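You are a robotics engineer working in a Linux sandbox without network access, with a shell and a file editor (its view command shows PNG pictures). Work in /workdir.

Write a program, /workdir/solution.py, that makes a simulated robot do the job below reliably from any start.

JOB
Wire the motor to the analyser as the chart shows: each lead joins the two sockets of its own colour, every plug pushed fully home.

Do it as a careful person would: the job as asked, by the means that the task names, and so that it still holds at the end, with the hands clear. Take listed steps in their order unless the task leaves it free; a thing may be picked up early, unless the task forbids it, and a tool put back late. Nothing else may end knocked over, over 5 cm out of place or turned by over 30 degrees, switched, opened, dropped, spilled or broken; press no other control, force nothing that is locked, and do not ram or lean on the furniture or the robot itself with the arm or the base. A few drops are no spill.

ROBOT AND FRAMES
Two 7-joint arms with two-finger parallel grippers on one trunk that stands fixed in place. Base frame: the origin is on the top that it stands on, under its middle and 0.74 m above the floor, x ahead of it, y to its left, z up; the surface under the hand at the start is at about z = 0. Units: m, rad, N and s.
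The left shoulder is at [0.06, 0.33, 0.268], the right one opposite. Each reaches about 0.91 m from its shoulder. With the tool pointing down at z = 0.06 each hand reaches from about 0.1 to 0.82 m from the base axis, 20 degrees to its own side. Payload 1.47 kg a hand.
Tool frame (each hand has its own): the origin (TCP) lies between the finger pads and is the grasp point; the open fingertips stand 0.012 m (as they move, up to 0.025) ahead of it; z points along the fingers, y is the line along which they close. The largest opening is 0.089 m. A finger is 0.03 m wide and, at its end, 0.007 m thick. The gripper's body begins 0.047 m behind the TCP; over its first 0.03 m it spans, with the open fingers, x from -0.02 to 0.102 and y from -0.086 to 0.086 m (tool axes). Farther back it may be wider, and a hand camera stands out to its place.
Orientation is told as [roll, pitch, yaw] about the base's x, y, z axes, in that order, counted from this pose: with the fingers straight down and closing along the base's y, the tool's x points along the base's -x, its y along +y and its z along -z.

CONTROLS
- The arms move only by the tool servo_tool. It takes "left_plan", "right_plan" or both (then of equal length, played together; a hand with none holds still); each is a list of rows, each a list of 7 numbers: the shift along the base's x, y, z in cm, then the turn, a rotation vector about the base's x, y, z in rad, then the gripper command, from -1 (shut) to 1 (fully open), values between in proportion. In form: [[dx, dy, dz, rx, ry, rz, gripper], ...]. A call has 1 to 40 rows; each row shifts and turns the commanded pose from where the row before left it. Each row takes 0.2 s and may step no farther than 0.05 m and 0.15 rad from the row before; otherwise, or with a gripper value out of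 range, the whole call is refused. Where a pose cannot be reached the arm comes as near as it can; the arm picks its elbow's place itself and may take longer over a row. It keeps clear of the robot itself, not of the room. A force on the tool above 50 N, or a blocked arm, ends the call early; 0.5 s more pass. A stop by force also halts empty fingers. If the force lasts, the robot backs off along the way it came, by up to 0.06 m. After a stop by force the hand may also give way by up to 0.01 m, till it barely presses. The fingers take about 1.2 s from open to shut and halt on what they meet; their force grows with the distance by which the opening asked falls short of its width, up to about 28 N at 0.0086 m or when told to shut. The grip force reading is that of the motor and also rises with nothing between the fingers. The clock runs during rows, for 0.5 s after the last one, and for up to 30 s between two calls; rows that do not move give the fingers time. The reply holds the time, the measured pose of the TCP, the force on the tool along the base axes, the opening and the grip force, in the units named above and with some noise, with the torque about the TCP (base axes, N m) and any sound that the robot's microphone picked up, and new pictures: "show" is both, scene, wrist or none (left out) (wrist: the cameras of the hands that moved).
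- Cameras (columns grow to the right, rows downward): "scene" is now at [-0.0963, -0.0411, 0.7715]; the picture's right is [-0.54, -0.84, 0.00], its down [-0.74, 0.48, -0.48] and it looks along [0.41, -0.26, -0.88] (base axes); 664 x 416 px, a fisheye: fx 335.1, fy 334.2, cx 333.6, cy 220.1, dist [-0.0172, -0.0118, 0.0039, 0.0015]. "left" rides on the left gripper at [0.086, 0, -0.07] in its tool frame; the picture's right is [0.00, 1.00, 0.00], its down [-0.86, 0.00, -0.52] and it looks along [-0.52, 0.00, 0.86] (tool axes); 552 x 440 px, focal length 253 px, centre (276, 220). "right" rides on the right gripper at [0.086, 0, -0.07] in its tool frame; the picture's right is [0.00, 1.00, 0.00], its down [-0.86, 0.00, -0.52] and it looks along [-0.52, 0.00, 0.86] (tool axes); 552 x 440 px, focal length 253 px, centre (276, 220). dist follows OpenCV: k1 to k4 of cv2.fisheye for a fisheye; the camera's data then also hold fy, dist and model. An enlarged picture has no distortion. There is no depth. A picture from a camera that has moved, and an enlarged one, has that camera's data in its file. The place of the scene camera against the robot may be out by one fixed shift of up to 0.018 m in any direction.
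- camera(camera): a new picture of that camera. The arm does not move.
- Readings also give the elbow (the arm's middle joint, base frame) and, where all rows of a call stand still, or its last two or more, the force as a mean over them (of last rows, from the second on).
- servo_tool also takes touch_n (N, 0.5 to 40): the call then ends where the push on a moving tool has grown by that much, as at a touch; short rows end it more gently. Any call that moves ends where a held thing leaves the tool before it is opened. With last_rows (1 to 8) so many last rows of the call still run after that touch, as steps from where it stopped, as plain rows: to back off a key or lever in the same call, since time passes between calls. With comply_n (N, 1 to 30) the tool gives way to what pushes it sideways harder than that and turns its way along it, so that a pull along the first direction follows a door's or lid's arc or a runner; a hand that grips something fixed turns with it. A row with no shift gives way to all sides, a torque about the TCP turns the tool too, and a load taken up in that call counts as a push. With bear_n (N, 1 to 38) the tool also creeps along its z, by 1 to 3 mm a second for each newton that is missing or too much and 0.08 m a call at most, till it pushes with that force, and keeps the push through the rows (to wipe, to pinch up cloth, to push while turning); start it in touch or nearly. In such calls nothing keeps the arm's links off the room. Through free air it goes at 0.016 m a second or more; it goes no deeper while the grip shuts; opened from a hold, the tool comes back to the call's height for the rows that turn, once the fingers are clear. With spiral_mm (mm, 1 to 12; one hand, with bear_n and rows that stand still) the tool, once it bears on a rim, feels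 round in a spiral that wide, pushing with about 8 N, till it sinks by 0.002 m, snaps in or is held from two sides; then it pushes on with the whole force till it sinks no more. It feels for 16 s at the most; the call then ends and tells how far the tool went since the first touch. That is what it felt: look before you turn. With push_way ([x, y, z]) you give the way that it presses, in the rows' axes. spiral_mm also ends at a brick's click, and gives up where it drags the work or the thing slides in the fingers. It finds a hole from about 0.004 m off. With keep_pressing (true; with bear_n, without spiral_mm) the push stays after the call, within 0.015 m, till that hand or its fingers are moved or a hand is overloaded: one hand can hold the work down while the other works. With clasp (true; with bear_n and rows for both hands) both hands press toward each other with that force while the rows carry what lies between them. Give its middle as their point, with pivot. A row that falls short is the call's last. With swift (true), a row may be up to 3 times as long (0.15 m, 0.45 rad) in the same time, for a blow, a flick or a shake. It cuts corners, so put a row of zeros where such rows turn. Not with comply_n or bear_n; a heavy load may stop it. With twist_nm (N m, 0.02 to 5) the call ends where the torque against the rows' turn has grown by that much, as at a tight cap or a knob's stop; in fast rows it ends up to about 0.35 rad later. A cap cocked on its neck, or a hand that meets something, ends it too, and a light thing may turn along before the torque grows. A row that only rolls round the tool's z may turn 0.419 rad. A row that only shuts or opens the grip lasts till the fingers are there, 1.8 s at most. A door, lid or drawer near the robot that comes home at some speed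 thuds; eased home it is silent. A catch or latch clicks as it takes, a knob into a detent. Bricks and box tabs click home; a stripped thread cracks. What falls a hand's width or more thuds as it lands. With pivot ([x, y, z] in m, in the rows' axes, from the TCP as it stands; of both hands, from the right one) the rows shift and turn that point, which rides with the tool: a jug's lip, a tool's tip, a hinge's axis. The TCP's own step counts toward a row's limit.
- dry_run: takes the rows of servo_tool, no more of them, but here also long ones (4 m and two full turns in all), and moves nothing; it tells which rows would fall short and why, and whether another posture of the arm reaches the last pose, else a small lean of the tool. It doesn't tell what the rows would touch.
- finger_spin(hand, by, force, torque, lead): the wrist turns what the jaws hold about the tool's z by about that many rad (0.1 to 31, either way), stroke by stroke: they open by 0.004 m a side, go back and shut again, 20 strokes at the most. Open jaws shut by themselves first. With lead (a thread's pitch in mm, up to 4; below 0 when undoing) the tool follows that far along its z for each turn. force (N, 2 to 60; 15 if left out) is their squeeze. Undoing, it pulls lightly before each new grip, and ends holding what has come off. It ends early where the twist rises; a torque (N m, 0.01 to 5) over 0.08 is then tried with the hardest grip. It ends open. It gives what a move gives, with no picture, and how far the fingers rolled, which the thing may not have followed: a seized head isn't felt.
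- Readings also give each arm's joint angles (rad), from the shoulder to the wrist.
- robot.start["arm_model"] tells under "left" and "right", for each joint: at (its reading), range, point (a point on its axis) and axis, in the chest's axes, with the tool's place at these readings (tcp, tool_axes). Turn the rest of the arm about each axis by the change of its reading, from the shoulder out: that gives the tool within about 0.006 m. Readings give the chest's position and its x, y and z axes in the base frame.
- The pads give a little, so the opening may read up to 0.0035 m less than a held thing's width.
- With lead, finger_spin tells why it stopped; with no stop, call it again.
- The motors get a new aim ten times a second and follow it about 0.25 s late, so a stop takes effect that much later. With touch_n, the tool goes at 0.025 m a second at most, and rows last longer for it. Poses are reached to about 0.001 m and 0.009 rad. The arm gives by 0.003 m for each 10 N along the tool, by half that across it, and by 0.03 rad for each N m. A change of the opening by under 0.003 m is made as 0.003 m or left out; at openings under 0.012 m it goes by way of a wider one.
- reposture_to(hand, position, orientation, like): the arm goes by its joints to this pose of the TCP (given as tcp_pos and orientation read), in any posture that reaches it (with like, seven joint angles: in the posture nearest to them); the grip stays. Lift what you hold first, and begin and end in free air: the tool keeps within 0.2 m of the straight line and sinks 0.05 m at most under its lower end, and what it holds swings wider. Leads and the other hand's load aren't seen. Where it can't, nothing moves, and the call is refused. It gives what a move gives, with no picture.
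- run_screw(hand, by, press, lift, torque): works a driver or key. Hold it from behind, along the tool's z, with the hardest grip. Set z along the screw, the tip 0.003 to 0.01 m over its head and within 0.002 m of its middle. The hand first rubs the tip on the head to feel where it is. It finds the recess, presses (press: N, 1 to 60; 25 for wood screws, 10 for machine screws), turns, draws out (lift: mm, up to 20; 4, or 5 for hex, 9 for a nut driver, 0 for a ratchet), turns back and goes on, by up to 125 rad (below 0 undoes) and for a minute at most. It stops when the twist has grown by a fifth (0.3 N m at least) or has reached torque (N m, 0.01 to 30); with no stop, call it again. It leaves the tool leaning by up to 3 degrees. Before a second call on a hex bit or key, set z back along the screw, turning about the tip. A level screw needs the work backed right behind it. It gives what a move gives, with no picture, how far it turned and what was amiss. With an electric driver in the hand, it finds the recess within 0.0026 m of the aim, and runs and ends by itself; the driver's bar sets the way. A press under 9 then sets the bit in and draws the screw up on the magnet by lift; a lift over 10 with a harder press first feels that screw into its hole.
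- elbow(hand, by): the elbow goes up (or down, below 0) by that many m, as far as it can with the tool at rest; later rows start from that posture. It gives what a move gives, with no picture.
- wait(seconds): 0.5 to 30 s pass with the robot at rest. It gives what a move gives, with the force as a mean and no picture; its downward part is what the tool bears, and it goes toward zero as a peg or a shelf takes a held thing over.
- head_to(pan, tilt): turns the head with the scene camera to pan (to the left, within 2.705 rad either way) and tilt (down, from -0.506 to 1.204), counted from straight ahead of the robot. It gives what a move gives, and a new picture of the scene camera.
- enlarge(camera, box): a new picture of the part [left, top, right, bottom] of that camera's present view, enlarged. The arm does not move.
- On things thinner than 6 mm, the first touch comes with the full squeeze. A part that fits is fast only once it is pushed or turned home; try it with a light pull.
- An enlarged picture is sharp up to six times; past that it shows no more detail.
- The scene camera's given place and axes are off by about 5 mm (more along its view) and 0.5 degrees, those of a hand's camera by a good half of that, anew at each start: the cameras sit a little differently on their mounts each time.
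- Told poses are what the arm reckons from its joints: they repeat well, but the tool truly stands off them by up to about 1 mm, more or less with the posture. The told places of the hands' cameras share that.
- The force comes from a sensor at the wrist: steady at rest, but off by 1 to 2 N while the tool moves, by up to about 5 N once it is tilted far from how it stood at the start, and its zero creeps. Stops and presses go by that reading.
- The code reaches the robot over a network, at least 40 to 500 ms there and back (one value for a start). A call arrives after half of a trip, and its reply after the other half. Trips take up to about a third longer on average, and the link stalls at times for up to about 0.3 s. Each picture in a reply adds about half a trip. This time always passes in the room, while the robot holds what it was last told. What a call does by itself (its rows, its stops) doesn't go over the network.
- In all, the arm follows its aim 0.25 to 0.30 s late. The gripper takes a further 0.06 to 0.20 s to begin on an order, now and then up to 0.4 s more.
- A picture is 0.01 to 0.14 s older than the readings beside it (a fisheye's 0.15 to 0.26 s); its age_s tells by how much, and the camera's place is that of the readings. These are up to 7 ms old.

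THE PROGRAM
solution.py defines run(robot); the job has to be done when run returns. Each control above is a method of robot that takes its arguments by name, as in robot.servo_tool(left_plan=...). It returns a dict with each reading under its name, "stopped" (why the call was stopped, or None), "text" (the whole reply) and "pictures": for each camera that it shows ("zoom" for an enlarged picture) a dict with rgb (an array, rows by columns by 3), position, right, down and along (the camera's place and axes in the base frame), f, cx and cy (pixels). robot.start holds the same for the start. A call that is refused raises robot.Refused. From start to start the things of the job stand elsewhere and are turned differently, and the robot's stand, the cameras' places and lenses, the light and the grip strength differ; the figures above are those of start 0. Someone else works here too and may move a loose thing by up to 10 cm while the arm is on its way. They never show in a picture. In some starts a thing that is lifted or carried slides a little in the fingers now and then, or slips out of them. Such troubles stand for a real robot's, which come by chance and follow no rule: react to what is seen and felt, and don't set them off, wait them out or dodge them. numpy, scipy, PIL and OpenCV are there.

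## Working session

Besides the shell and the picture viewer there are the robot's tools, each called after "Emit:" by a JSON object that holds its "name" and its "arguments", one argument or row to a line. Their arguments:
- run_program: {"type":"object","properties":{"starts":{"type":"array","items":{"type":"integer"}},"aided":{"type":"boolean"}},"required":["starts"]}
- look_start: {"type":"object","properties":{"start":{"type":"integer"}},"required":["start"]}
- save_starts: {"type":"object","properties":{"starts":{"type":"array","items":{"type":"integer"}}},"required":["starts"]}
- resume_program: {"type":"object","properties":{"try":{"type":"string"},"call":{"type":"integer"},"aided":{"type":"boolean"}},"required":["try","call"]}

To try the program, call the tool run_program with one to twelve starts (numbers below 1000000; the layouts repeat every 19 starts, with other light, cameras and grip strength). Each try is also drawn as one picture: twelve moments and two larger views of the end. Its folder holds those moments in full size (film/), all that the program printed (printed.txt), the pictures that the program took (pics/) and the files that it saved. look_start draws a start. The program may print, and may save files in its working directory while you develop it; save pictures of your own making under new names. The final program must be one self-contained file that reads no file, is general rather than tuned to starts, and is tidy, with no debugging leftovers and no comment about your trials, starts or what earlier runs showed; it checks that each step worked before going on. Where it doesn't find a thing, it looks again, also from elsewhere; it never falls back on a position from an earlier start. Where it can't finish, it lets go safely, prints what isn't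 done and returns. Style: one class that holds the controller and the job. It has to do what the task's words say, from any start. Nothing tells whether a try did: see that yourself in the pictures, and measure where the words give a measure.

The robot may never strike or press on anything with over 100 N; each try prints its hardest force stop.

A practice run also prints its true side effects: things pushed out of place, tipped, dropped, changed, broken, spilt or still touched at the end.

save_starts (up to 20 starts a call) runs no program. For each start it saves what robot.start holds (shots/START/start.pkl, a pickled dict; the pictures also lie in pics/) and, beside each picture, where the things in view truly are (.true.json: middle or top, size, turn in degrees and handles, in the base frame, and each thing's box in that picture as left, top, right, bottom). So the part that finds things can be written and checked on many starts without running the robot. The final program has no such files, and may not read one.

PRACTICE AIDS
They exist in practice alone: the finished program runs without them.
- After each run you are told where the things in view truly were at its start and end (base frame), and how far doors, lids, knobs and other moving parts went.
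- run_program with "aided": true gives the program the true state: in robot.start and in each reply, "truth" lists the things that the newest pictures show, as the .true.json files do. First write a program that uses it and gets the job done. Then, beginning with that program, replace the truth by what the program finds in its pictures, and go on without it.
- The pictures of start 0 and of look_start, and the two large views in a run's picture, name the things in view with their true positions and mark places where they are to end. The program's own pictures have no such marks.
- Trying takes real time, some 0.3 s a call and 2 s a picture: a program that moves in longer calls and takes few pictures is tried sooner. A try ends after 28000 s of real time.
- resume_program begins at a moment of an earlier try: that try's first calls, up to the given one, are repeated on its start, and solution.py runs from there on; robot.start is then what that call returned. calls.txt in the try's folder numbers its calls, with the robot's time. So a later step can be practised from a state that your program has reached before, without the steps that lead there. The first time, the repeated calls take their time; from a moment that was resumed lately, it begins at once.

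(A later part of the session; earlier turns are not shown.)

```bash
cd /workdir; cat dev/parts/50_find.py dev/parts/55_plan.py dev/parts/58_lead.py
```

```text
    # ------------------------------------------------------------------ finding plugs

    def known_things(self):
        """The corners of what may look like a plug from above: the post, the chart, the rig's parts, plugs in place."""
        origin, axes = self.rig
        boxes = self.room[:len(POST_BOXES)] + self.room[-1:] + [box(*RIG_BOXES[-1], *self.rig)] + self.standing_plugs()
        return [box_corners(*b) for b in boxes] + [origin + corners @ axes.T for corners, _ in rig_parts()]

    def paint_map(self, view, lead, middle, known):
        """A picture of the lead's paint, of pin metal and of thick spots of the paint, without what is known."""
        if view["camera"] in HANDS:
            known = known + [view["tcp"] + hull @ view["mount"].T for hull in finger_hulls(view["width"])]
        own = paint(view["image"], lead)
        metal = paint(view["image"], "silver" if lead == "black" else "gold") * (1 - own * (lead == "black"))
        for corners in known:
            if ((corners - view["position"]) @ view["axes"][:, 2] > 0.01).all():
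                cv2.fillConvexPoly(own, cv2.convexHull(project(view, corners).clip(-2e4, 2e4).astype(np.int32)), 0)
        pixel = np.linalg.norm(middle - view["position"]) / view["f"]
        near, wide = (cv2.GaussianBlur(own, (0, 0), blur / pixel) for blur in (0.0035, 0.012))
        return view, cv2.GaussianBlur(np.dstack([own, metal, near - 0.7 * wide]), (0, 0), 0.0005 / pixel)

    def guesses(self, views, lead, middle, half, heights, tilts, known):
        """Rough poses of plugs round a point, best first."""
        maps = [self.paint_map(view, lead, middle, known) for view in views]
        plan = level_grid(middle * (1, 1, 0), half, 0.003)
        grid = np.stack([plan + z * UP for z in heights])
        thick = np.min([np.nan_to_num(sample(view, grid, colours)[..., 2]) for view, colours in maps], 0)
        cells = np.argwhere(thick > 0.3)
        spots, rank = grid[tuple(cells.T)], thick[tuple(cells.T)]
        ways = np.array([(np.cos(yaw) * np.cos(tilt), np.sin(yaw) * np.cos(tilt), -np.sin(tilt))
                         for yaw in np.arange(0, 2 * np.pi, 0.17) for tilt in tilts])
        free = (1, 1, len(heights) > 1)
        found = []
        while len(spots) and len(found) < 16:
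            spot = spots[rank.argmax()]
            others = np.linalg.norm(spots - spot, axis=1) > 0.014
            spots, rank = spots[others], rank[others]
            first = ways[likeness(maps, lead, np.tile(spot, (len(ways), 1)), ways).argmax()]
            for way in (first, first * (-1, -1, 1)):
                place = spot
                for wobble in (1, 0.5, 0.25):
                    places = place + np.r_[[(0, 0, 0)], self.random.normal(0, 0.004 * wobble, (150, 3))] * free
                    tried = unit(way + np.r_[[(0, 0, 0)], self.random.normal(0, 0.25 * wobble, (150, 3))] * free)
                    score = likeness(maps, lead, places, tried)
                    place, way = places[score.argmax()], tried[score.argmax()]
                found.append((score.max(), (place + 0.012 * way, plug_axes(way))))
        return [pose for score, pose in sorted(found, key=lambda f: -f[0]) if score > 0.55]

    def measure(self, views, lead, pose, lying, slack=0.001):
        """Fits a plug to the edges in views; older views may be off a little. Gives its pose and the share seen."""
        parts = plug_parts(lead)

        def place(x):
            p, R = nudged(pose, x)
            return (np.r_[p[:2], rest_height(parts, R) + x[6]] if lying else p), R

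        def arrange(x):
            p, R = place(x)
            return [(view, parts, (p + shift, R)) for view, shift in zip(views, np.r_[0, 0, 0, x[7:]].reshape(-1, 3))]

        spread = [0.01, 0.01, 0.01, 0.2, 0.2, 0.25 if lead == "black" else 0.1, 0.0003]
        for view in views[1:]:
            spread += [slack if view["camera"] in HANDS else 0.003] * 3
        x, shares = fit(arrange, spread)
        return place(x), shares

    def loose_plugs(self, views, lead, middle, half, most=2):
        """The loose plugs of a lead round a point as (share of the outline seen, pose), best first."""
        found = []
        searches = [(views[:1], [0.0065], (0, 0.33)), (views[:2], np.arange(0.007, 0.15, 0.004), np.arange(-0.6, 1.3, 0.3))]
        for used, heights, tilts in searches[:len(views)]:
            for p, R in self.guesses(used, lead, middle, half, heights, tilts, self.known_things())[:2 * most + 2]:
                if any(share > 0.6 and np.linalg.norm(p - pose[0]) < 0.026 for share, pose in found):
                    continue
                for roll in (0, np.pi / 2) if lead == "black" else (0,):
                    pose, shares = self.measure(used, lead, (p, R @ about(2, roll)), len(used) == 1)
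                    found.append((np.mean(shares), pose))
                    if found[-1][0] > 0.6:
                        break
            if sum(share > 0.6 for share, _ in found) >= most:
                break
        return distinct(sorted((f for f in found if f[0] > 0.3), key=lambda f: -f[0]), lambda f: f[1])[:most]

    def spot(self, views, lead, guess):
        """The pose of a plug that was seen near a guess, from a close view and an older one; or None."""
        pose, shares = self.measure(views, lead, guess, False)
        if shares[0] < 0.5 or min(shares) < 0.3:
            found = [pose for _, pose in self.loose_plugs(views, lead, guess[0], (0.06, 0.06))]
            if not found:
                return None
            pose = min(found, key=lambda pose: np.linalg.norm(pose[0] - guess[0]))
        return self.measure(views, lead, pose, True)[0] if is_lying(lead, pose) else pose

    def hanging_plug(self, hand, lead, swing):
        """The pose of the plug at the catching place, or None. Two views have the table behind it, a third is level."""
        tool = catching_pose((CATCH_PLACE, pin_down(swing)))
        p, R = backed(tool, 0.1)
        stands = [(p + 0.15 * UP + aside * R[:, 1], R) for aside in (0.045, -0.045)] + [(p, R)]
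        self.get_ready(hand, [*stands, tool], lead)
        self.now = self.robot.wait(seconds=4)
        views = []
        for stand in stands:
            self.glide(hand, stand)
            views.append(self.zoom(hand, CATCH_PLACE + 0.01 * UP, 0.22))
        heights = CATCH_PLACE[2] + np.arange(-0.06, 0.08, 0.004)
        found = [self.measure(views, lead, (place, axes @ about(2, roll)), False, slack=0.0003)
                 for place, axes in self.guesses(views[:2], lead, CATCH_PLACE, (0.09, 0.09), heights, (1.15, 1.5), [])[:2]
                 for roll in (np.arange(4) * np.pi / 4 if lead == "black" else (0,))]
        pose, shares = max(found, key=lambda f: sum(f[1]), default=(None, [0]))
        return pose if np.median(shares) > 0.3 and sum(shares) > 0.9 and pose[1][2, 2] < -0.75 else None

    def close_views(self, target, size, count):
        """Up to `count` views of a place, each from another side."""
        views = []
        for hand in nearest_hands(target):
            for yaw in np.pi * np.array([1, 0.5, -0.5, 0.75, -0.75, 0]):
                if len(views) < count and self.look_from(hand, target, yaw):
                    views.append(self.zoom(hand, target, size))
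            self.park(hand)
        return views

    def search_for(self, lead):
        """Looks for a lead's plugs with the hands' cameras, all round the rig."""
        for offset in np.roll(HIDING_PLACES, self.setbacks[lead], 0):
            target = self.rig[0] + self.rig[1] @ offset
            views = self.close_views(target, 0.35, 2)
            found = self.loose_plugs(views, lead, target, (0.16, 0.16)) if views else []
            if any(share > 0.45 for share, _ in found):
                self.loose[lead] = [(pose, views[0]) for share, pose in found if share > 0.45]
                return

    def is_covered(self, lead):
        """Whether the overview shows a lead in pieces, as when another one lies on it."""
        if len(self.loose[lead]) < 2:
            return True
        view = self.loose[lead][0][1]
        pieces = cv2.connectedComponents(np.uint8(paint(view["image"], lead) > 0.3))[1]
        bodies = project(view, np.array([p - 0.005 * R[:, 2] for (p, R), _ in self.loose[lead]]))
        columns, rows = bodies.astype(int).clip(0, np.array(pieces.shape[::-1]) - 1).T
        first, second = pieces[rows, columns]
        return first != second or first == 0

    # ------------------------------------------------------------------ planning

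    def finger_room(self, tool, opening, boxes):
        """Room between the fingers at a pose and the table or boxes."""
        local = np.vstack([(FINGER_BALLS[:, :3] + (0, opening / 2, 0)) * (1, side, 1) for side in (-1, 1)])
        centres = tool[0] + local @ tool[1].T
        return (np.minimum(box_gap(centres, boxes), centres[:, 2]) - np.tile(FINGER_BALLS[:, 3], 2)).min()

    def top_grip(self, plug, manner):
        """The tool's pose for taking a loose plug from above in a manner, as deep as there is room; or None."""
        turn, lean, opening = manner
        R = tool_axes(heading(plug[1][:, 2]) + turn, lean)
        ends = PAD_CORNERS @ R.T
        p = plug[0] - 0.013 * plug[1][:, 2] - ends.mean(0) + np.ptp(ends[:, 2]) / 4 * UP
        tools = [(p + height * UP, R) for height in np.arange(-0.005, 0.0045, 0.0005)]
        return next((tool for tool in tools if self.finger_room(tool, opening, self.obstacles()) > 0.001), None)

    def tries_at(self, lead, plug):
        """The manners in which a plug has been tried where it lies now."""
        return [manner for name, manner, p in self.tried if name == lead and np.linalg.norm(p - plug[0]) < 0.02]

    def pick_options(self, lead):
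        """The grips on a lead's loose plugs: the least tried first, then those that are clear of other plugs."""
        options = []
        for plug, view in self.loose[lead]:
            neighbours = [box((-0.007, -0.0085, -0.03), (0.007, 0.0085, 0.01), *pose)
                          for plugs in self.loose.values() for pose, _ in plugs if pose is not plug]
            tries = self.tries_at(lead, plug)
            for manner in product((np.pi, 0), (0, 0.35, -0.35, 0.7, -0.7), (0.032, 0.023)):
                tool = self.top_grip(plug, manner)
                if tool and manner not in tries:
                    crowding = max(0.003 - self.finger_room(raised(tool, 0.003), manner[2], neighbours), 0)
                    cost = len(tries) + 100 * crowding + 0.3 * abs(manner[1]) - 10 * manner[2] + 20 * tool[0][2]
                    options.append((cost, plug, view, manner, tool))
        return [option[1:] for option in sorted(options, key=lambda option: option[0])]

    def pick_plans(self, lead):
        """Plans that bring a hand over a loose plug, down to it and up again with the whole lead."""
        for plug, view, manner, tool in self.pick_options(lead):
            for hand in nearest_hands(plug[0]):
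                postures = self.postures(hand, *tool, step=0.12)
                room = np.minimum(self.clearance(hand, postures), self.deftness(hand, postures))
                postures, room = postures[room > 0], room[room > 0]
                starts, down = self.trace(hand, postures, [tool, above(tool, CORD_HEIGHT + 0.04)])
                up = self.trace(hand, starts, [above(tool, CORD_HEIGHT + 0.04), self.lifted(hand, tool)])[1]
                room = np.min([room, down, up, self.free_air(hand, starts)], 0)
                if (room > 0).any():
                    best = self.easiest(hand, starts, 3 * room).argmax()
                    yield SimpleNamespace(plug=plug, view=view, manner=manner, hand=hand, start=starts[best], room=room[best])

    def lifted(self, hand, tool):
        """A pose over a grip from which the whole lead hangs, drawn a little toward easy reach."""
        easy = np.array([0.33, 0.25 * SIDE[hand], 0])
        return above((0.75 * tool[0] + 0.25 * easy, tool[1]), LIFTED)

    def seats(self, hand, socket):
        """Poses that a plug may have in a socket, with the gripper behind the row."""
        p, R = self.socket_pose(socket)
        swings = (0,) if socket[0] == "black" else (0, 0.3, -0.3, 0.6, -0.6)
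        return [(p, R @ pin_down(SIDE[hand] * swing)) for swing in swings]

    def lane(self, tool):
        """Poses that lead from a socket backward and up. Coming in by them, the hand pushes arched cords aside."""
        p, R = over = raised(tool, 0.03)
        tips, upright = p + 0.03 * R[:, 2], turned(0.5 * R[:, 1])
        places = tips + upright @ (p - tips) + np.arange(0.03, 0.125, 0.01)[:, None] * unit(R[:, 0] * (1, 1, 0))
        room = (box_gap(places[:, None] + BULK[:, :3] @ (upright @ R).T, self.room) - BULK[:, 3]).min(-1)
        entry = places[max((room > 0.015).sum() - 1, 0)], upright @ R
        return [over, entry, raised(entry, 0.09)]

    def ways_in(self, hand, postures, start, held, socket):
        """Plans that go from postures at a pose to a socket, with the room that each posture leaves."""
        for seat in self.seats(hand, socket):
            end = joined(seat, inverse(held))
            over, entry, _ = self.lane(end)
            way = [above(entry, np.clip(start[0][2], WAITING, CROSSING)), entry, over]
            seated, rooms = self.trace(hand, postures, [start, *way, end], alone=True)
            rooms = np.minimum(rooms, self.deftness(hand, seated))
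            if self.finger_room(end, 0.015, self.standing_plugs()) > -0.001:
                yield SimpleNamespace(seat=seat, way=way, rooms=rooms, room=rooms.max(initial=-1))

    def get_ready(self, hand, poses, lead=None):
        """Takes a hand to the first of the poses, in a posture that gets it through them and on to a lead's socket."""
        postures = self.postures(hand, *poses[0], step=0.1)
        ends, rooms = self.trace(hand, postures, poses)
        rooms = np.min([rooms, self.free_air(hand, postures), self.deftness(hand, postures)], 0)
        if lead and (rooms > 0).any():
            plan = best_of(self.ways_in(hand, ends, poses[-1], good_hold(), (lead, BLOCK[hand])))
            rooms = np.minimum(rooms, plan.rooms if plan else -1)
        if not (rooms > 0).any():
            raise RuntimeError("the %s hand has no posture for its next moves" % hand)
        self.travel(hand, postures[self.easiest(hand, postures, 3 * rooms).argmax()])

    def holding_axes(self, hand, swing, lean):
        """The tool's axes with its body swung and leaning to the hand's own side, and the held cord leaving inward."""
        flipped = pitch_of(self.grips[hand].held[1]) < 0
        return tool_axes(np.pi + SIDE[hand] * swing, -lean) @ about(2, np.pi * flipped)

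    def holding_pose(self, hand, swing=np.pi / 2):
        """The pose from which a held lead hangs with its free plug at the catching place."""
        R = self.holding_axes(hand, swing, 0.25)
        return CATCH_PLACE - free_end((np.zeros(3), R), self.grips[hand].held), R

    def giving_pose(self, hand):
        """The pose in which a hand lets go of its end of a lead, when the other one holds it up."""
        return CATCH_PLACE + (0, 0.13 * SIDE[hand], 0.17), self.holding_axes(hand, np.pi / 2, 0.5)

    def waiting_pose(self, hand, socket):
        """Where a hand holds its plug while the other one works at a socket."""
        p, R = self.socket_pose(socket)
        return above((p + R @ (0.07, 0.17 * SIDE[hand], 0), R @ tool_axes(np.pi + SIDE[hand] * 1.3, -0.5)), WAITING)

    # ------------------------------------------------------------------ handling a lead

    def shut(self, hand, held, chances):
        """Shuts the fingers on a plug. The grip has so many chances of putting the plug in."""
        self.set_opening(hand, 0.0)
        self.grips[hand] = SimpleNamespace(held=held, width=self.width(hand), chances=chances)
        if self.width(hand) < 0.003:
            raise RuntimeError("the %s hand has shut on nothing" % hand)

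    def let_go(self, hand):
        self.grips[hand] = None
        self.set_opening(hand, max(self.width(hand) + 0.006, 0.019))

    def carry(self, hand, *poses):
        if self.glide(hand, *poses, pace=0.02, touch=10):
            raise RuntimeError("the %s hand or its lead is caught" % hand)

    def together(self, goals):
        """Moves hands that hold one lead to their goals by turns, so that the cord stays slack."""
        ways = {hand: steps([self.pose(hand), goal], 0.05, 0.5) for hand, goal in goals.items()}
        while any(ways.values()):
            hand = min((hand for hand in ways if ways[hand]), key=lambda hand: (
                not self.is_free(hand, ways[hand][0]), abs(np.linalg.norm(ways[hand][0][0] - self.pose(OTHER[hand])[0]) - SPAN)))
            if np.linalg.norm(ways[hand][0][0] - self.pose(OTHER[hand])[0]) > SPAN + 0.11:
                raise RuntimeError("the hands cannot move on without straining the lead")
            self.carry(hand, ways[hand].pop(0))

    def pick_up(self, lead):
        """Takes one of a lead's loose plugs from above and lifts the lead clear."""
        if all(len(self.tries_at(lead, plug)) > 1 for plug, _ in self.loose[lead]):
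            self.search_for(lead)
        for _ in range(3):
            plan = best_of(islice(self.pick_plans(lead), 6))
            if plan is None:
                self.tried += [(lead, None, plug[0]) for plug, _ in self.loose[lead]]
                raise RuntimeError("no %s plug can be reached" % lead)
            hand = plan.hand
            self.park(OTHER[hand])
            self.set_opening(hand, plan.manner[2])
            self.travel(hand, plan.start)
            view = self.zoom(hand, plan.plug[0], 0.2)
            plug = self.spot([view, plan.view], lead, plan.plug)
            if plug is None or np.linalg.norm(plug[0] - plan.plug[0]) < 0.015:
                break
            self.loose[lead] = [(plug, view)]
        self.tried.append((lead, plan.manner, plan.plug[0]))
        tool = plug and self.top_grip(plug, plan.manner)
        if tool is None:
            raise RuntimeError("the %s plug is not free where it was seen" % lead)
        self.glide(hand, above(tool, CORD_HEIGHT), pace=0.02)
        self.glide(hand, tool, pace=0.005, touch=7)
        self.shut(hand, joined(inverse(self.pose(hand)), plug), 0)
        self.carry(hand, above(tool, CORD_HEIGHT + 0.04), self.lifted(hand, tool))

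    def present(self, holder, lead):
        """Hangs a held lead at the catching place. Gives its free plug's pose, with the x toward the other hand."""
        hand = OTHER[holder]
        turn, swing = FIRST_SWINGS[self.setbacks[lead] % len(FIRST_SWINGS)]
        holding = self.holding_pose(holder, turn)
        if np.linalg.norm(self.pose(holder)[0] - holding[0]) > 0.01:
            self.park(hand)
            self.get_ready(holder, [holding, self.giving_pose(holder)], lead if self.grips[holder].chances > 0 else None)
        self.dangling = [box((-0.01, -0.01, -0.02), (0.01, 0.01, 0.22), CATCH_PLACE)]
        for _ in range(4):
            plug = self.hanging_plug(hand, lead, SIDE[hand] * swing)
            if plug is None:
                continue
            facing = (SIDE[hand] * heading(plug[1][:, 0]) + 0.7) % np.pi - 0.7 if lead == "black" else swing
            if abs(facing - swing) < 0.45:
                return faced(plug, SIDE[hand] * facing)
            swing = np.clip(facing, *CATCH_SWINGS)
            turns = np.linspace(turn, np.clip(turn + facing - swing, *HOLDING_SWINGS), 4)
            if swing != facing:
                self.park(hand)
                self.carry(holder, *(self.holding_pose(holder, turn) for turn in turns))
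                turn = turns[-1]
        raise RuntimeError("the %s plug is not seen hanging before the %s hand" % (lead, hand))

    def catch(self, holder, lead):
        """Takes the free plug of a held lead with the other hand, in the grip for putting it in."""
        hand = OTHER[holder]
        self.set_opening(hand, FULL_WIDTH)
        plug = self.present(holder, lead)
        tool = catching_pose(plug)
        self.glide(hand, backed(tool, 0.06), tool, pace=0.01)
        self.glide(hand, tool)
        self.set_opening(hand, 0.03)
        p, R = joined(inverse(self.pose(hand)), plug)
        self.shut(hand, (p * (1, 0, 1), about(1, pitch_of(R))), 2)
        if abs(self.width(hand) - (0.017 if lead == "black" else 0.013)) > 0.0015:
            self.let_go(hand)
            raise RuntimeError("the fingers have not shut squarely on the hanging %s plug" % lead)

    def hand_over(self, hand):
        """Leaves the lead to the other hand, lowering the plug that is let go to near where it will hang."""
        if not self.attempt(self.together, {hand: self.giving_pose(hand), OTHER[hand]: self.holding_pose(OTHER[hand])}):
            hand = min(HANDS, key=lambda hand: self.pose(hand)[0][2])
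        self.let_go(hand)
        self.set_opening(hand, FULL_WIDTH)
        self.shift(hand, (0, 0.06 * SIDE[hand], 0))

    def put_down(self, hand):
        """Lays a held plug on the table beside the rig."""
        if self.grips[OTHER[hand]]:
            self.hand_over(hand)
        else:
            place = self.rig[0] + self.rig[1] @ (ROW, 0.24 * SIDE[hand], 0), self.pose(hand)[1]
            self.carry(hand, above(place, self.pose(hand)[0][2]))
            self.glide(hand, above(place, 0.06), pace=0.01, touch=6)
```

```bash
cd /workdir; cat dev/parts/60_handle.py dev/parts/70_job.py; cat dev/devrun.py; cat lg.sh fl.py fk.sh build.sh
```

```text
    # ------------------------------------------------------------------ putting a plug in

    def look_in_hand(self, hand, lead, grip, view, first=False):
        """Measures anew how far the held plug has slid and swung between the pads. Tells whether it is seen.

        After the first look, the ring of its socket shows behind a round plug, so only its edges are followed.
        """
        tool, (p, R) = self.pose(hand), grip.held
        slide, clear = seen_slide(view, lead, joined(tool, grip.held)) if first or lead == "black" else (0, 0)
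        pivot = p + (slide * (clear > 0.2) - 0.018) * R[:, 2]

        def held(x):
            axes = about(1, x[3]) @ R
            return pivot + R @ x[:3] + 0.018 * axes[:, 2], axes

        x, shares = fit(lambda x: [(view, parts, joined(tool, held(x))) for parts in telling_parts(lead)],
                        [0.0005, 0.0015, 0.001 if clear > 0.2 else 0.003, 0.03], NEAR)
        grip.held = held(x)
        return clear + sum(shares) > 0.4

    def look_at_socket(self, hand, grip, socket, rig, first=False):
        """Sees the held plug and its socket in one picture. Gives the rig's pose and the line of sight."""
        view = self.zoom(hand, self.socket_pose(socket, rig)[0] + 0.02 * UP, 0.12)
        if not self.look_in_hand(hand, socket[0], grip, view, first) and first:
            raise RuntimeError("the %s plug is not seen in the fingers" % socket[0])
        marks = rig_parts(), [socket_mark(self.sockets[socket], socket[0])]

        def moved(x):
            return nudged(rig, np.r_[x[:3], 0, 0, x[3]])

        x, (_, share) = fit(lambda x: [(view, some, moved(x)) for some in marks], [0.005, 0.005, 0.002, 0.02],
                            ROUGH if first else NEAR)
        if share < 0.2:
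            raise RuntimeError("the %s socket of the %s is not seen" % socket)
        return moved(x), self.socket_pose(socket, moved(x))[0] - view["position"]

    def peck(self, hand, place, depth):
        """Lifts the pin, brings the tool over a place and pushes down till it bears. Gives the force in free air."""
        R = self.pose(hand)[1]
        self.glide(hand, raised(self.pose(hand), 0.003), (place + 0.003 * UP, R), pace=0.003)
        for _ in range(3):
            miss = (place - self.pose(hand)[0]) * (1, 1, 0)
            if np.linalg.norm(miss) > 0.0003:
                self.shift(hand, miss)
        self.play(hand, [STILL] * 2)
        idle = self.force(hand)
        self.shift(hand, -(depth + 0.003) * UP, pace=0.0007, touch=5)
        self.press(hand, idle, 6)
        return idle

    def enter(self, hand, grip, socket, seat):
        """Stands the pin on the face beside its hole, sees the way from there, and feels for the hole."""
        lead, rig, self.snapped = socket[0], self.rig, False
        place = joined(inverse(rig), seat)

        def tool_at(gap, across=0.0):
            return joined(joined(rig, (place[0] + (across, 0, PIN[lead] + gap), place[1])), inverse(grip.held))

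        def tip(tool):
            p, R = joined(tool, grip.held)
            return p + PIN[lead] * R[:, 2]

        if self.glide(hand, tool_at(0.016), pace=0.005, touch=8):
            raise RuntimeError("something lies over the %s socket of the %s" % socket)
        rig, _ = self.look_at_socket(hand, grip, socket, rig, first=True)
        self.glide(hand, tool_at(0.012, -0.01), tool_at(0.004, -0.01), pace=0.003)
        self.peck(hand, tool_at(0.002, -0.01)[0], 0.004)
        bearing = self.pose(hand)
        for across in DITHER:
            rig, sight = self.look_at_socket(hand, grip, socket, rig)
            start, hole = tip(bearing), self.socket_pose(socket, rig)[0]
            if abs(start[2] - FACE) > 0.0045:
                raise RuntimeError("the pin does not meet the rig's face")
            way = hole + sight * (start - hole)[2] / sight[2] + across * rig[1][:, 0] - start
            idle = self.peck(hand, bearing[0] + way, PIN[lead] - 0.003)
            if self.pose(hand)[0][2] < bearing[0][2] - 0.0008:
                self.press(hand, idle, 13)
            if self.pose(hand)[0][2] < bearing[0][2] - 0.0025:
                self.look_in_hand(hand, lead, grip, self.zoom(hand, hole + 0.02 * UP, 0.12))
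                if self.snapped or tip(self.pose(hand))[2] < start[2] - 0.002:
                    return idle
        raise RuntimeError("the %s plug does not find its socket" % lead)

    def press(self, hand, idle, most):
        """Pushes down, giving way sideways, till a plug snaps in or the push reaches `most`; then eases off."""
        for _ in range(20):
            load = self.force(hand) - idle
            if self.snapped or load[2] > most:
                break
            self.play(hand, [np.r_[np.clip(load[:2] / SIDE_STIFFNESS, -0.0005, 0.0005), -0.0012, 0, 0, 0], STILL, STILL])
        self.play(hand, [np.r_[0, 0, max(self.force(hand)[2] - idle[2], 0) / STIFFNESS, 0, 0, 0], STILL, STILL])

    def push_home(self, hand, grip, socket, seat, idle):
        """Pushes the entered plug till it snaps in. If it sticks, it is left to right itself and gripped again."""
        self.press(hand, idle, 18)
        for gap in (0.009, 0.007):
            if not self.snapped:
                self.set_opening(hand, grip.width + 0.005)
                self.glide(hand, above(self.pose(hand), joined(seat, inverse(good_hold()))[0][2] + gap), pace=0.004)
                self.set_opening(hand, 0.0)
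                if abs(self.width(hand) - grip.width) > 0.002:
                    break
                self.press(hand, idle, 30)
        if not self.snapped:
            grip.chances = 0
            raise RuntimeError("the %s plug does not go home" % socket[0])

    def insert(self, hand, lead):
        """Brings a hand's plug to its socket and puts it in, while the other hand waits with the other end."""
        grip, socket, other = self.grips[hand], (lead, BLOCK[hand]), OTHER[hand]
        grip.chances -= 1
        plans = list(self.ways_in(hand, self.joints(hand)[None], self.pose(hand), grip.held, socket))
        plan = best_of(plans) or max(plans, key=lambda plan: plan.room)
        if self.grips[other]:
            waiting = self.waiting_pose(other, socket)
            self.together({hand: plan.way[0], other: above(waiting, plan.way[0][0][2])})
            self.carry(other, waiting)
        self.carry(hand, *plan.way)
        self.push_home(hand, grip, socket, plan.seat, self.enter(hand, grip, socket, plan.seat))
        self.plugged.append(socket)
        self.let_go(hand)
        self.withdraw(hand)
        self.park(hand)

    def unplug(self, hand, lead):
        """Draws a plug out of its socket, so that the lead's other end can be taken anew."""
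        socket, other = (lead, BLOCK[hand]), OTHER[hand]
        if self.grips[other]:
            self.carry(other, self.waiting_pose(other, socket))
        self.plugged.remove(socket)
        try:
            tool = joined(self.seats(hand, socket)[0], inverse(good_hold()))
            over, entry, top = self.lane(tool)
            self.set_opening(hand, 0.026 if lead == "black" else 0.021)
            self.get_ready(hand, [top], lead)
            self.carry(hand, entry, over)
            self.glide(hand, raised(tool, 0.001), pace=0.003, touch=8)
            self.shut(hand, good_hold(), 2)
        except self.troubles:
            self.plugged += [socket] * (self.grips[hand] is None)
            raise
        self.glide(hand, over, pace=0.002)
        self.carry(hand, entry, top)
        if not self.grips[other]:
            self.carry(hand, self.lifted(hand, top))

    def withdraw(self, hand):
        """Takes a hand back up to free air, by another way if it meets something on the first."""
        tool = self.pose(hand)
        if tool[0][2] < WAITING - 0.01:
            ways = [self.lane(tool)] * bool(tool[1][2, 0] < -0.3) + [[above(tool, CORD_HEIGHT + 0.04)]]
            ways.sort(key=lambda way: -min(self.trace(hand, self.joints(hand), [tool, *way])[1][0], -0.004))
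            if self.glide(hand, *ways[0], pace=0.02, touch=8):
                self.glide(hand, raised(self.pose(hand), -0.01), raised(tool, 0.02), pace=0.01)
                self.glide(hand, ways[-1][-1], pace=0.01)

    # ------------------------------------------------------------------ the job

    def take_stock(self):
        """Checks the rig's place and finds the loose plugs in an overview."""
        views = self.overview()
        rig, share = self.fit_rig(views, self.rig)
        if share < 0.3:
            rig, share = self.fit_rig(views, self.find_rig(self.see("scene")), ROUGH)
        if np.linalg.norm(rig[0] - self.rig[0]) > 0.003:
            self.rig = rig[0] * (1, 1, 0), about(2, heading(rig[1][:, 0]))
        for lead in LEADS:
            found = [(share, pose, view) for view in views if self.open_sockets(lead)
                     for share, pose in self.loose_plugs([view], lead, np.array([0.25, 0, 0]), (0.32, 0.52))]
            self.loose[lead] = [f[1:] for f in distinct(sorted(found, key=lambda f: -f[0]), lambda f: f[1])[:2]]

    def next_lead(self):
        """The lead to go on with: one that lies on top. Setbacks put it off."""
        waiting = [lead for lead in LEADS if self.open_sockets(lead) and self.setbacks[lead] < MOST_SETBACKS]
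        return min(waiting, default=None, key=lambda lead: self.setbacks[lead] // 3 + 1.1 * self.is_covered(lead))

    def advance(self, lead):
        """Takes the step that the state of a lead calls for."""
        holding = [hand for hand in HANDS if self.grips[hand]]
        unfit = [hand for hand in holding if self.grips[hand].chances <= 0]
        served = [hand for hand in HANDS if (lead, BLOCK[hand]) in self.plugged]
        if served and (unfit or not holding):
            self.unplug(served[0], lead)
        elif not holding:
            self.pick_up(lead)
        elif len(holding) == 1 and not served:
            self.catch(holding[0], lead)
        elif unfit:
            self.hand_over(unfit[0])
        else:
            self.insert(min(holding, key=lambda hand: self.pose(hand)[0][2]), lead)

    def check_hands(self):
        """Notes plugs that have slipped in the fingers or out of them, and brings low hands back up."""
        self.dangling = []
        for hand, grip in self.grips.items():
            if grip and self.width(hand) < 0.003:
                self.attempt(self.let_go, hand)
            elif grip and abs(self.width(hand) - grip.width) > 0.002:
                grip.chances = 0
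            self.attempt(self.withdraw, hand)

    def wire(self, lead):
        """Goes on with a lead till it is in, is in neither hand, or has had too many setbacks."""
        while self.open_sockets(lead) and self.setbacks[lead] < MOST_SETBACKS:
            self.setbacks[lead] += not self.attempt(self.advance, lead)
            self.check_hands()
            if not any(self.grips.values()):
                return
        for hand in HANDS:
            if self.grips[hand]:
                self.attempt(self.put_down, hand)
                self.attempt(self.let_go, hand)
                self.attempt(self.withdraw, hand)

    def attempt(self, step, *arguments):
        """Runs a step and tells whether it worked."""
        try:
            step(*arguments)
        except self.troubles as trouble:
            print("setback:", trouble)
            return False
        return True

    def run(self):
        if any(self.attempt(self.survey) for _ in range(3)):
            while any(self.attempt(self.take_stock) for _ in range(3)) and self.next_lead():
                self.wire(self.next_lead())
        for hand in HANDS:
            self.attempt(self.park, hand)
        for lead in LEADS:
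            for socket in self.open_sockets(lead):
                print("not done: the %s plug in the %s" % socket)


def run(robot):
    Wiring(robot).run()
"Wraps the job with logging; never part of the final program."
import sys,pickle,time,os,glob,traceback,json
import job
from job import *
np.set_printoptions(precision=4,suppress=True,linewidth=200)
LOG=[]
def print(*a,**k):
    import builtins
    if not LOG: LOG.append(open('log.txt','w'))
    builtins.print(*a,file=LOG[0],flush=True)
job.print=lambda *a:None
class Proxy:
    def __init__(s,r,n=0): s.r=r; s.n=n; s.start=r.start; s.Refused=r.Refused; s.truth=None; s.last=r.start
    def __getattr__(s,k):
        f=getattr(s.r,k)
        def g(**a):
            try: o=f(**a)
            except s.Refused as e:
                print('   #%d refused %s %s'%(s.n,k,e),{k:(np.round(v,3).tolist() if k!='hand' else v) for k,v in a.items() if 'plan' not in k},[s.last[h+'_joint angles'] for h in HANDS]); raise
            s.n+=1
            if 'left_joint angles' in o: s.last=o
            if o.get('truth'): s.truth=o['truth']
            if o.get('stopped') and 'as much as' not in o['stopped']: print('   #%d stop: %s'%(s.n,o['stopped'][:110]))
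            h=[l for l in o['text'].split('\n') if 'heard' in l]
            if h: print('   #%d %s'%(s.n,h))
            return o
        return g
def ps(pose):
    p,R=pose; return '[%.4f %.4f %.4f] h%.0f t%.1f r%.0f'%(*p,np.degrees(heading(R[:,2])),np.degrees(-np.arcsin(R[2,2])),np.degrees(heading(plug_axes(R[:,2]).T@R[:,0])))
def hs(h): return '[%.1f %.1f %.1f] b%.1f'%(*(h[0]@h[1]*1000),np.degrees(np.arctan2(h[1][0,2],h[1][2,2])))
class Dev(Wiring):
    def say(s,*a): print('#%d t%.0f'%(s.robot.n,s.now['t']),*a,flush=True)
    def true(s,lead,pose):
        T=[t for t in (s.robot.truth or []) if 'plug' in t['name'] and t['name'].startswith(lead.replace('black','sensor'))]
        if not T: return ''
        c=pose[0]-pose[1][:,2]*(0.0125 if lead=='black' else 0.01); t=min(T,key=lambda t:np.linalg.norm(c-t['centre']))
        return '| err %s true yaw%.0f tilt%.0f'%(((c-t['centre'])*1000).round(1),t['yaw']+90,90-t['tilt'])
    def as_view(s,camera,picture):
        v=super().as_view(camera,picture); v['n']=getattr(s.robot,'n',0)
        pickle.dump(dict({k:x for k,x in v.items() if k not in('image','rgb')},truth=s.robot.truth),open('v%04d.pkl'%v['n'],'wb')); return v
    def dump(s,tag):
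        st={k:v for k,v in s.__dict__.items() if k not in('robot','now','last_view','troubles','shs')}
        st['loose']={k:[(p,dict(v,image=None,rgb=None)) for p,v in L] for k,L in s.loose.items()}
        st['last_view']={k:dict(v,image=np.zeros(v['image'].shape,np.uint8),rgb=None) for k,v in s.last_view.items()}
        pickle.dump((st,{k:v for k,v in s.now.items() if k!='pictures'}),open('s%04d.pkl'%s.robot.n,'wb')); s.say('==',tag)
    def calibrate(s,h): super().calibrate(h); s.say('cal',h,s.mount_error[h],s.rig[0])
    def attempt(s,step,*a):
        def f(*a):
            try: step(*a)
            except s.troubles as e:
                s.say('FAIL',type(e).__name__[:3],e,[f.name+':%d'%f.lineno for f in traceback.extract_tb(e.__traceback__) if 'job.py' in f.filename]); s.see('scene'); raise
        return super().attempt(f,*a)
    def take_stock(s,*a):
        s.now=s.robot.wait(seconds=0.5); s.dump('')
        t=time.process_time(); r=super().take_stock(*a); s.say('stock',' '.join('%s%d%s'%(k[:3],len(v),'c'*bool(len(v)==2 and s.is_covered(k))) for k,v in s.loose.items()),'%.1fs'%(time.process_time()-t))
        if s.plugged:
            for y in (0.08,-0.08): s.zoom('scene',s.rig[0]+s.rig[1]@(ROW,y,FACE+0.02),0.15)
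        if s.robot.n>=LIMIT[0] or len(s.plugged)>=LIMIT[1]: raise KeyboardInterrupt
    def advance(s,lead):
        if sum(s.setbacks.values())>LIMIT[2]: raise KeyboardInterrupt
        s.now=s.robot.wait(seconds=0.5); s.dump(lead); s.see('scene'); super().advance(lead)
    def pick_up(s,lead): super().pick_up(lead); s.say('PICKED',lead,np.round(s.tried[-1][1],2),[(h,g.width) for h,g in s.grips.items() if g])
    def catch(s,holder,lead):
        super().catch(holder,lead); h=OTHER[holder]; g=s.grips[h]; s.zoom(h,s.pose(h)[0]-0.02*UP,0.12); s.say('CAUGHT',h,'w%.4f'%g.width,hs(g.held),s.true(lead,joined(s.pose(h),g.held)))
    def hand_over(s,hand): super().hand_over(hand); s.say('HANDED',hand)
    def unplug(s,hand,lead): super().unplug(hand,lead); s.say('UNPLUGGED',hand)
    def hanging_plug(s,hand,lead,swing):
        r=super().hanging_plug(hand,lead,swing)
        if r is None: s.say('hanging NONE',np.round(max(s.shs,key=sum,default=[]),2)); return
        s.say('hanging',((r[0]-CATCH_PLACE)*1000).round(),'tilt%.0f'%np.degrees(np.arccos(-r[1][2,2])),'to%.0f'%np.degrees(heading(r[1][:,2])),'x%.0f'%(np.degrees(heading(r[1][:,0]))%180),np.round(max(s.shs,key=sum),2),s.true(lead,r)); return r
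    shs=[]
    def guesses(s,*a): s.shs=[]; return super().guesses(*a)
    def measure(s,*a,**k): r=super().measure(*a,**k); s.sh=np.round(r[1],2); s.shs=s.shs+[r[1]]; return r
    def spot(s,views,lead,*a): r=super().spot(views,lead,*a); s.say('spot',r and ps(r),s.sh,r and s.true(lead,r)); return r
    def glide(s,hand,*poses,**o):
        try: return super().glide(hand,*poses,**o)
        except RuntimeError as e:
            if 'not free' in str(e):
                import data; s.say('  blocked',data.whyway(s,hand,s.joints(hand),[s.pose(hand),*poses]),s.joints(hand).round(2))
            raise
    def look_at_socket(s,hand,grip,socket,rig,**a):
        r=super().look_at_socket(hand,grip,socket,rig,**a); P=joined(s.pose(hand),grip.held); tip=P[0]+PIN[socket[0]]*P[1][:,2]
        hole=s.socket_pose(socket,r[0])[0]; way=hole+r[1]*(tip-hole)[2]/r[1][2]-tip
        s.say('look',hs(grip.held),s.true(socket[0],P)[1:],'z%.1f'%((tip[2]-FACE)*1000),'way',(way@r[0][1]*1000)[:2].round(1),'blind',((s.socket_pose(socket)[0]-tip)@r[0][1]*1000)[:2].round(1),np.round(SH[-2]+SH[-1],2)); return r
    def press(s,hand,idle,most):
        s.plog=[]; r=super().press(hand,idle,most); z0=s.plog[0][0]
        if most>6: s.say('  press',most,s.snapped,'z0 %.1f'%z0,' '.join('%.1f:%.0f,%.0f,%.0f'%(z-z0,*(f-idle)) for z,f in s.plog)); s.plog=None; return r
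    def peck(s,hand,place,depth):
        r=super().peck(hand,place,depth); s.say('peck',((s.pose(hand)[0]-place)*1000).round(1)); return r
    plog=None
    def play(s,hand,rows,**o):
        r=super().play(hand,rows,**o)
        if s.plog is not None: s.plog.append((s.pose(hand)[0][2]*1000,s.force(hand)))
        if r and o.get('touch_n',0) >5: s.say('  touch',o['touch_n'],s.pose(hand)[0],s.force(hand))
        return r
    def push_home(s,hand,grip,socket,seat,idle):
        super().push_home(hand,grip,socket,seat,idle); s.zoom(hand,seat[0]+0.02*UP,0.12); s.say('IN',socket,s.true(socket[0],seat))
SH=[]
_fit=job.fit
def fit2(*a,**k): r=_fit(*a,**k); SH.append([float(x) for x in r[1]]); del SH[:-3]; return r
job.fit=fit2
LIMIT=[10**6,9,6]
def go(robot,resume=None,plugs=9,setbacks=5,lead=None):
    LIMIT[1:]=plugs,setbacks
    try:
        if resume:
            w=load(robot,*resume); w.now=robot.start; w.setbacks=dict.fromkeys(LEADS,0); w.survey=lambda:None
            w.dump=lambda tag,d=w.dump:(w.__dict__.pop('survey',0),w.__dict__.pop('dump',0),d(tag))
            if lead: w.wire(lead); w.survey=lambda:None; w.dump=lambda tag,d=w.dump:(w.__dict__.pop('survey',0),w.__dict__.pop('dump',0),d(tag))
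        else: w=Dev(Proxy(robot))
        w.run()
    except KeyboardInterrupt:
        pass
    w.say('end',len(w.plugged),w.setbacks)
def load(robot,run,n):
    f=max(f for f in glob.glob('/workdir/runs/%s*/s*.pkl'%run) if int(f[-8:-4])<=n)
    st,now=pickle.load(open(f,'rb'))
    w=Dev.__new__(Dev); w.__dict__.update(st); w.robot=Proxy(robot,n); w.now=robot.start; w.troubles=(RuntimeError,ValueError,cv2.error,robot.Refused)
    for h in HANDS:
        if w.width(h)<0.018: w.opening[h]=0.0
    return w
def side_cam(w,hand,target,dirs,dist=0.42):
    for d in dirs:
        a=unit(d); r=unit(np.cross(a,UP)); c,s=np.cos(0.5435),np.sin(0.5435)
        R=np.column_stack([r,np.cross(a,r),a])@np.array([[0,1,0],[-c,0,-s],[-s,0,c]])
        if w.go_to(hand,target-dist*a-R@CAMERA_PLACE,R): return True
#!/bin/sh
# lg.sh RUN [pattern] [width] [from] [to]
d=$(ls -d runs/$1 runs/$1* 2>/dev/null | head -1); f=$d/log.txt; [ -f $f ] || f=$d/printed.txt
awk -v a=${4:-0} -v b=${5:-99999} '{n=$1; sub("#","",n)} n+0>=a && n+0<=b' $f | grep -E "${2:-FAIL|IN |end|stop|plan}" | sed -E "s/  +/ /g; s/true //; s/0\.([0-9]{3})[0-9]/.\1/g; s/ t[0-9]+ / /; s/'//g; s/, None, \)/)/; s/FAIL Run/FAIL/; s/:[0-9]+(,|\])/\1/g" | cut -c1-${3:-150}
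# fl.py cols scale RUN:call ... : the last hand zoom at or before each call
import sys; sys.path.insert(0,'/workdir/dev')
from data import *
ims=[]; k=float(sys.argv[2])
for a in sys.argv[3:]:
    if ':' in a: run,a=a.split(':')
    kind='camera' if a[-1]=='s' else 'enlarge'; n=int(a.rstrip('s'))
    N=[int(l.split()[0]) for l in open(rundir(run)+'/calls.txt') if l.split()[3]==kind]
    n=min(c for c in N if c>=n) if kind=='camera' else max(c for c in N if c<=n)
    im=cv2.imread(picfile(run,n))
    if kind=='camera': im=cv2.resize(im[70:310,190:491],(552,440),interpolation=cv2.INTER_CUBIC)
    elif im.shape[0]>500: im=cv2.resize(im,(440,440),interpolation=cv2.INTER_AREA)
    im=cv2.resize(im,None,fx=k,fy=k,interpolation=cv2.INTER_AREA); cv2.putText(im,run[-2:]+':%d'%n,(3,14),0,0.5,(255,0,255),2); ims.append(im)
mont(ims,'/workdir/tmp/m.png',int(sys.argv[1]),1)
#!/bin/sh
(python3 dev/fake.py $1 $2 0 1 2 3 4 5 6 7 8 9 > tmp/f1.txt 2>&1 &  python3 dev/fake.py $1 $2 10 11 12 13 14 15 16 17 18 > tmp/f2.txt 2>&1; wait); cat tmp/f1.txt tmp/f2.txt | grep -v put_down
#!/bin/sh
cat /workdir/dev/parts/*.py > /workdir/dev/job.py
```

```bash
cd /workdir; ./lg.sh 037_start41 'FAIL|IN |end|stop|blocked|CAUGHT|UNPL|hanging|refus|pop|PICK|HANDED' 190; echo; ./lg.sh 037_start38 'FAIL|IN |end|stop|blocked|CAUGHT|UNPL|hanging|refus|pop|PICK|HANDED' 190; ls runs/037_start41 runs/037_start41/film | head -30
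```

```text
#30 PICKED yellow [3.14 0. 0.03] [(left, .012)]
#42 hanging NONE [0.11 0.24 0. ]
#50 hanging [-15. -22. -7.] tilt5 to130 x115 [0.83 0.71 0.64] | err [-1.3 -2.9 -0.2] yaw253 tilt85
#55 CAUGHT right w.013 [-11.1 0.0 30.7] b35.0 | err [-1.1 -2.9 -0.2] yaw253 tilt85
#70 HANDED left
#81 hanging NONE [0.29 0.62 0.03]
#89 hanging [22. -5. 1.] tilt20 to-129 x34 [0.63 0.59 0.5 ] | err [-1.6 1.5 0.1] yaw56 tilt71
#94 CAUGHT left w.013 [-10.3 0.0 32.0] b31.2 | err [0.5 1.4 0.1] yaw55 tilt70
#144 IN (yellow, motor) | err [-0.9 -0.8 -1. ] yaw7 tilt89
#191 IN (yellow, analyser) | err [ 0.3 -1.8 -1. ] yaw-30 tilt89
#208 PICKED black [3.14 0. 0.03] [(right, .017)]
#220 hanging [10. 21. -5.] tilt5 to-61 x74 [0.58 0.51 0.43] | err [-1.6 0.9 0. ] yaw75 tilt85
#225 CAUGHT left w.016 [-11.5 0.0 31.3] b35.1 | err [ 0.3 -0.1 -0.1] yaw74 tilt85
#240 HANDED right
#251 hanging [-19. 0. -5.] tilt17 to51 x46 [0.46 0.59 0.44] | err [-0.9 -2.7 -0.3] yaw229 tilt74
#261 hanging [-20. -2. -6.] tilt15 to40 x68 [0.29 0.38 0.56] | err [-2.2 -4.2 -1.1] yaw229 tilt74
#266 FAIL the fingers have not shut squarely on the hanging black plug [advance, catch]
#278 hanging [-18. 0. -5.] tilt19 to77 x63 [0.56 0.38 0.59] | err [-0.5 -1.5 -0.2] yaw251 tilt73
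#288 hanging [-17. -1. -6.] tilt17 to67 x73 [0.42 0.53 0.42] | err [-0.5 -1.9 -0.8] yaw251 tilt73
#293 CAUGHT right w.016 [-10.5 0.0 31.3] b31.0 | err [-1.9 -2.1 -0.8] yaw253 tilt73
#345 IN (black, analyser) | err [-0.4 -0.8 -1.5] yaw-1 tilt89
#391 IN (black, motor) | err [-1.1 -1.3 -1.5] yaw-1 tilt89
#408 PICKED blue [3.14 0. 0.03] [(right, .012)]
#420 hanging [-14. 20. -3.] tilt6 to-120 x63 [0.6 0.64 0.59] | err [-1.2 1.2 -0.1] yaw106 tilt86
#425 CAUGHT left w.013 [-11.4 0.0 30.3] b35.2 | err [-0.2 1.2 -0.2] yaw106 tilt85
#440 HANDED right
#451 hanging NONE [0.62 0.21 0.04]
#459 hanging [ 9. 7. -1.] tilt18 to115 x145 [0.54 0.65 0.39] | err [-0.3 -3.5 0.9] yaw-72 tilt73
#464 CAUGHT right w.013 [-10.5 0.0 32.4] b31.3 | err [-0.6 -3.5 1. ] yaw-72 tilt73
#521 IN (blue, analyser) | err [ 0.4 -1.8 -1. ] yaw3 tilt89
#560 IN (blue, motor) | err [-0.8 -0.8 -1. ] yaw28 tilt89
#578 PICKED orange [3.14 0. 0.03] [(left, .012)]
#590 hanging NONE []
#598 hanging NONE []
#606 hanging NONE []
#614 hanging NONE []
#614 FAIL the orange plug is not seen hanging before the right hand [advance, catch, present]
#628 hanging NONE []
#636 hanging NONE []
#644 hanging NONE []
#652 hanging NONE []
#652 FAIL the orange plug is not seen hanging before the right hand [advance, catch, present]
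#666 hanging NONE []
#674 hanging NONE []
#682 hanging NONE []
#690 hanging NONE []
#690 FAIL the orange plug is not seen hanging before the right hand [advance, catch, present]
#704 hanging NONE []
#712 hanging NONE []
#720 hanging NONE []
#728 hanging NONE []
#728 FAIL the orange plug is not seen hanging before the right hand [advance, catch, present]
#729 end 6 {yellow: 0, black: 1, blue: 0, orange: 4}

#29 PICKED yellow [0. 0. 0.03] [(right, .012)]
#41 hanging [16. 29. -1.] tilt5 to-45 x26 [0.78 0.79 0.61] | err [1.4 1.9 1.5] yaw74 tilt85
#46 CAUGHT left w.013 [-11.1 0.0 31.2] b34.7 | err [0.5 1.9 1.4] yaw74 tilt85
#61 HANDED right
#72 hanging [-19. 1. -4.] tilt15 to43 x32 [0.81 0.74 0.74] | err [-1.7 0.5 -0. ] yaw227 tilt76
#77 CAUGHT right w.013 [-11.6 0.0 30.9] b35.1 | err [-0. 0.6 0.1] yaw227 tilt76
#130 IN (yellow, analyser) | err [-1. -0.3 -1. ] yaw-51 tilt89
#178 IN (yellow, motor) | err [-1.4 0.7 0. ] yaw-2 tilt89
#195 PICKED blue [3.14 0. 0.03] [(right, .012)]
#207 hanging [16. 25. 19.] tilt38 to158 x161 [0.53 0.75 0.42] | err [1. 1.3 0.8] yaw63 tilt53
#212 CAUGHT left w.013 [-11.3 0.0 31.2] b34.8 | err [0.2 1.4 0.7] yaw63 tilt53
#227 HANDED right
#238 hanging [-24. 1. 19.] tilt29 to-26 x167 [0.86 0.73 0.84] | err [-1.3 1.2 0.5] yaw214 tilt61
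#243 CAUGHT right w.013 [-10.7 0.0 30.9] b35.1 | err [ 2.6 -15.9 -0.7] yaw211 tilt62
#274 FAIL the pin does not meet the rigs face [advance, insert, enter]
#324 IN (blue, motor) | err [-1.9 0.7 -1. ] yaw-10 tilt89
#332 FAIL the blue socket of the analyser is not seen [advance, insert, enter, look_at_socket]
 #343 [heard: pop]
#344 UNPLUGGED left
#364 HANDED right
#377 hanging NONE [0.76 0.86 0.81]
#385 hanging NONE [0.8 0.87 0.81]
#393 hanging NONE [0.78 0.86 0.79]
#401 hanging NONE [0.8 0.85 0.81]
#401 FAIL the blue plug is not seen hanging before the right hand [advance, catch, present]
#415 hanging NONE [0.89 0.81 0.6 ]
#423 hanging NONE [0.86 0.84 0.56]
#431 hanging NONE [0.85 0.75 0.63]
#439 hanging NONE [0.87 0.77 0.58]
#439 FAIL the blue plug is not seen hanging before the right hand [advance, catch, present]
#453 hanging NONE [0.75 0.63 0.64]
#461 hanging NONE [0.61 0.78 0.64]
#469 hanging NONE [0.6 0.81 0.62]
#477 hanging NONE [0.59 0.79 0.63]
#477 FAIL the blue plug is not seen hanging before the right hand [advance, catch, present]
#478 end 2 {yellow: 0, black: 0, blue: 5, orange: 0}
runs/037_start41:
calls.txt
film
film.png
log.txt
pics
printed.txt
s0018.pkl
s0021.pkl
s0031.pkl
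s0056.pkl
s0071.pkl
s0095.pkl
s0149.pkl
s0195.pkl
s0200.pkl
s0209.pkl
s0226.pkl
s0241.pkl
s0268.pkl
s0294.pkl
s0349.pkl
s0395.pkl
s0400.pkl
s0409.pkl
s0426.pkl
s0441.pkl
s0465.pkl
s0525.pkl
s0564.pkl
```

```bash
cd /workdir; python3 fl.py 3 0.9 037_start41:565s 037_start41:580s 037_start41:614s 037_start41:728s 037_start41:590 037_start41:586
```

```text
(no output)
```

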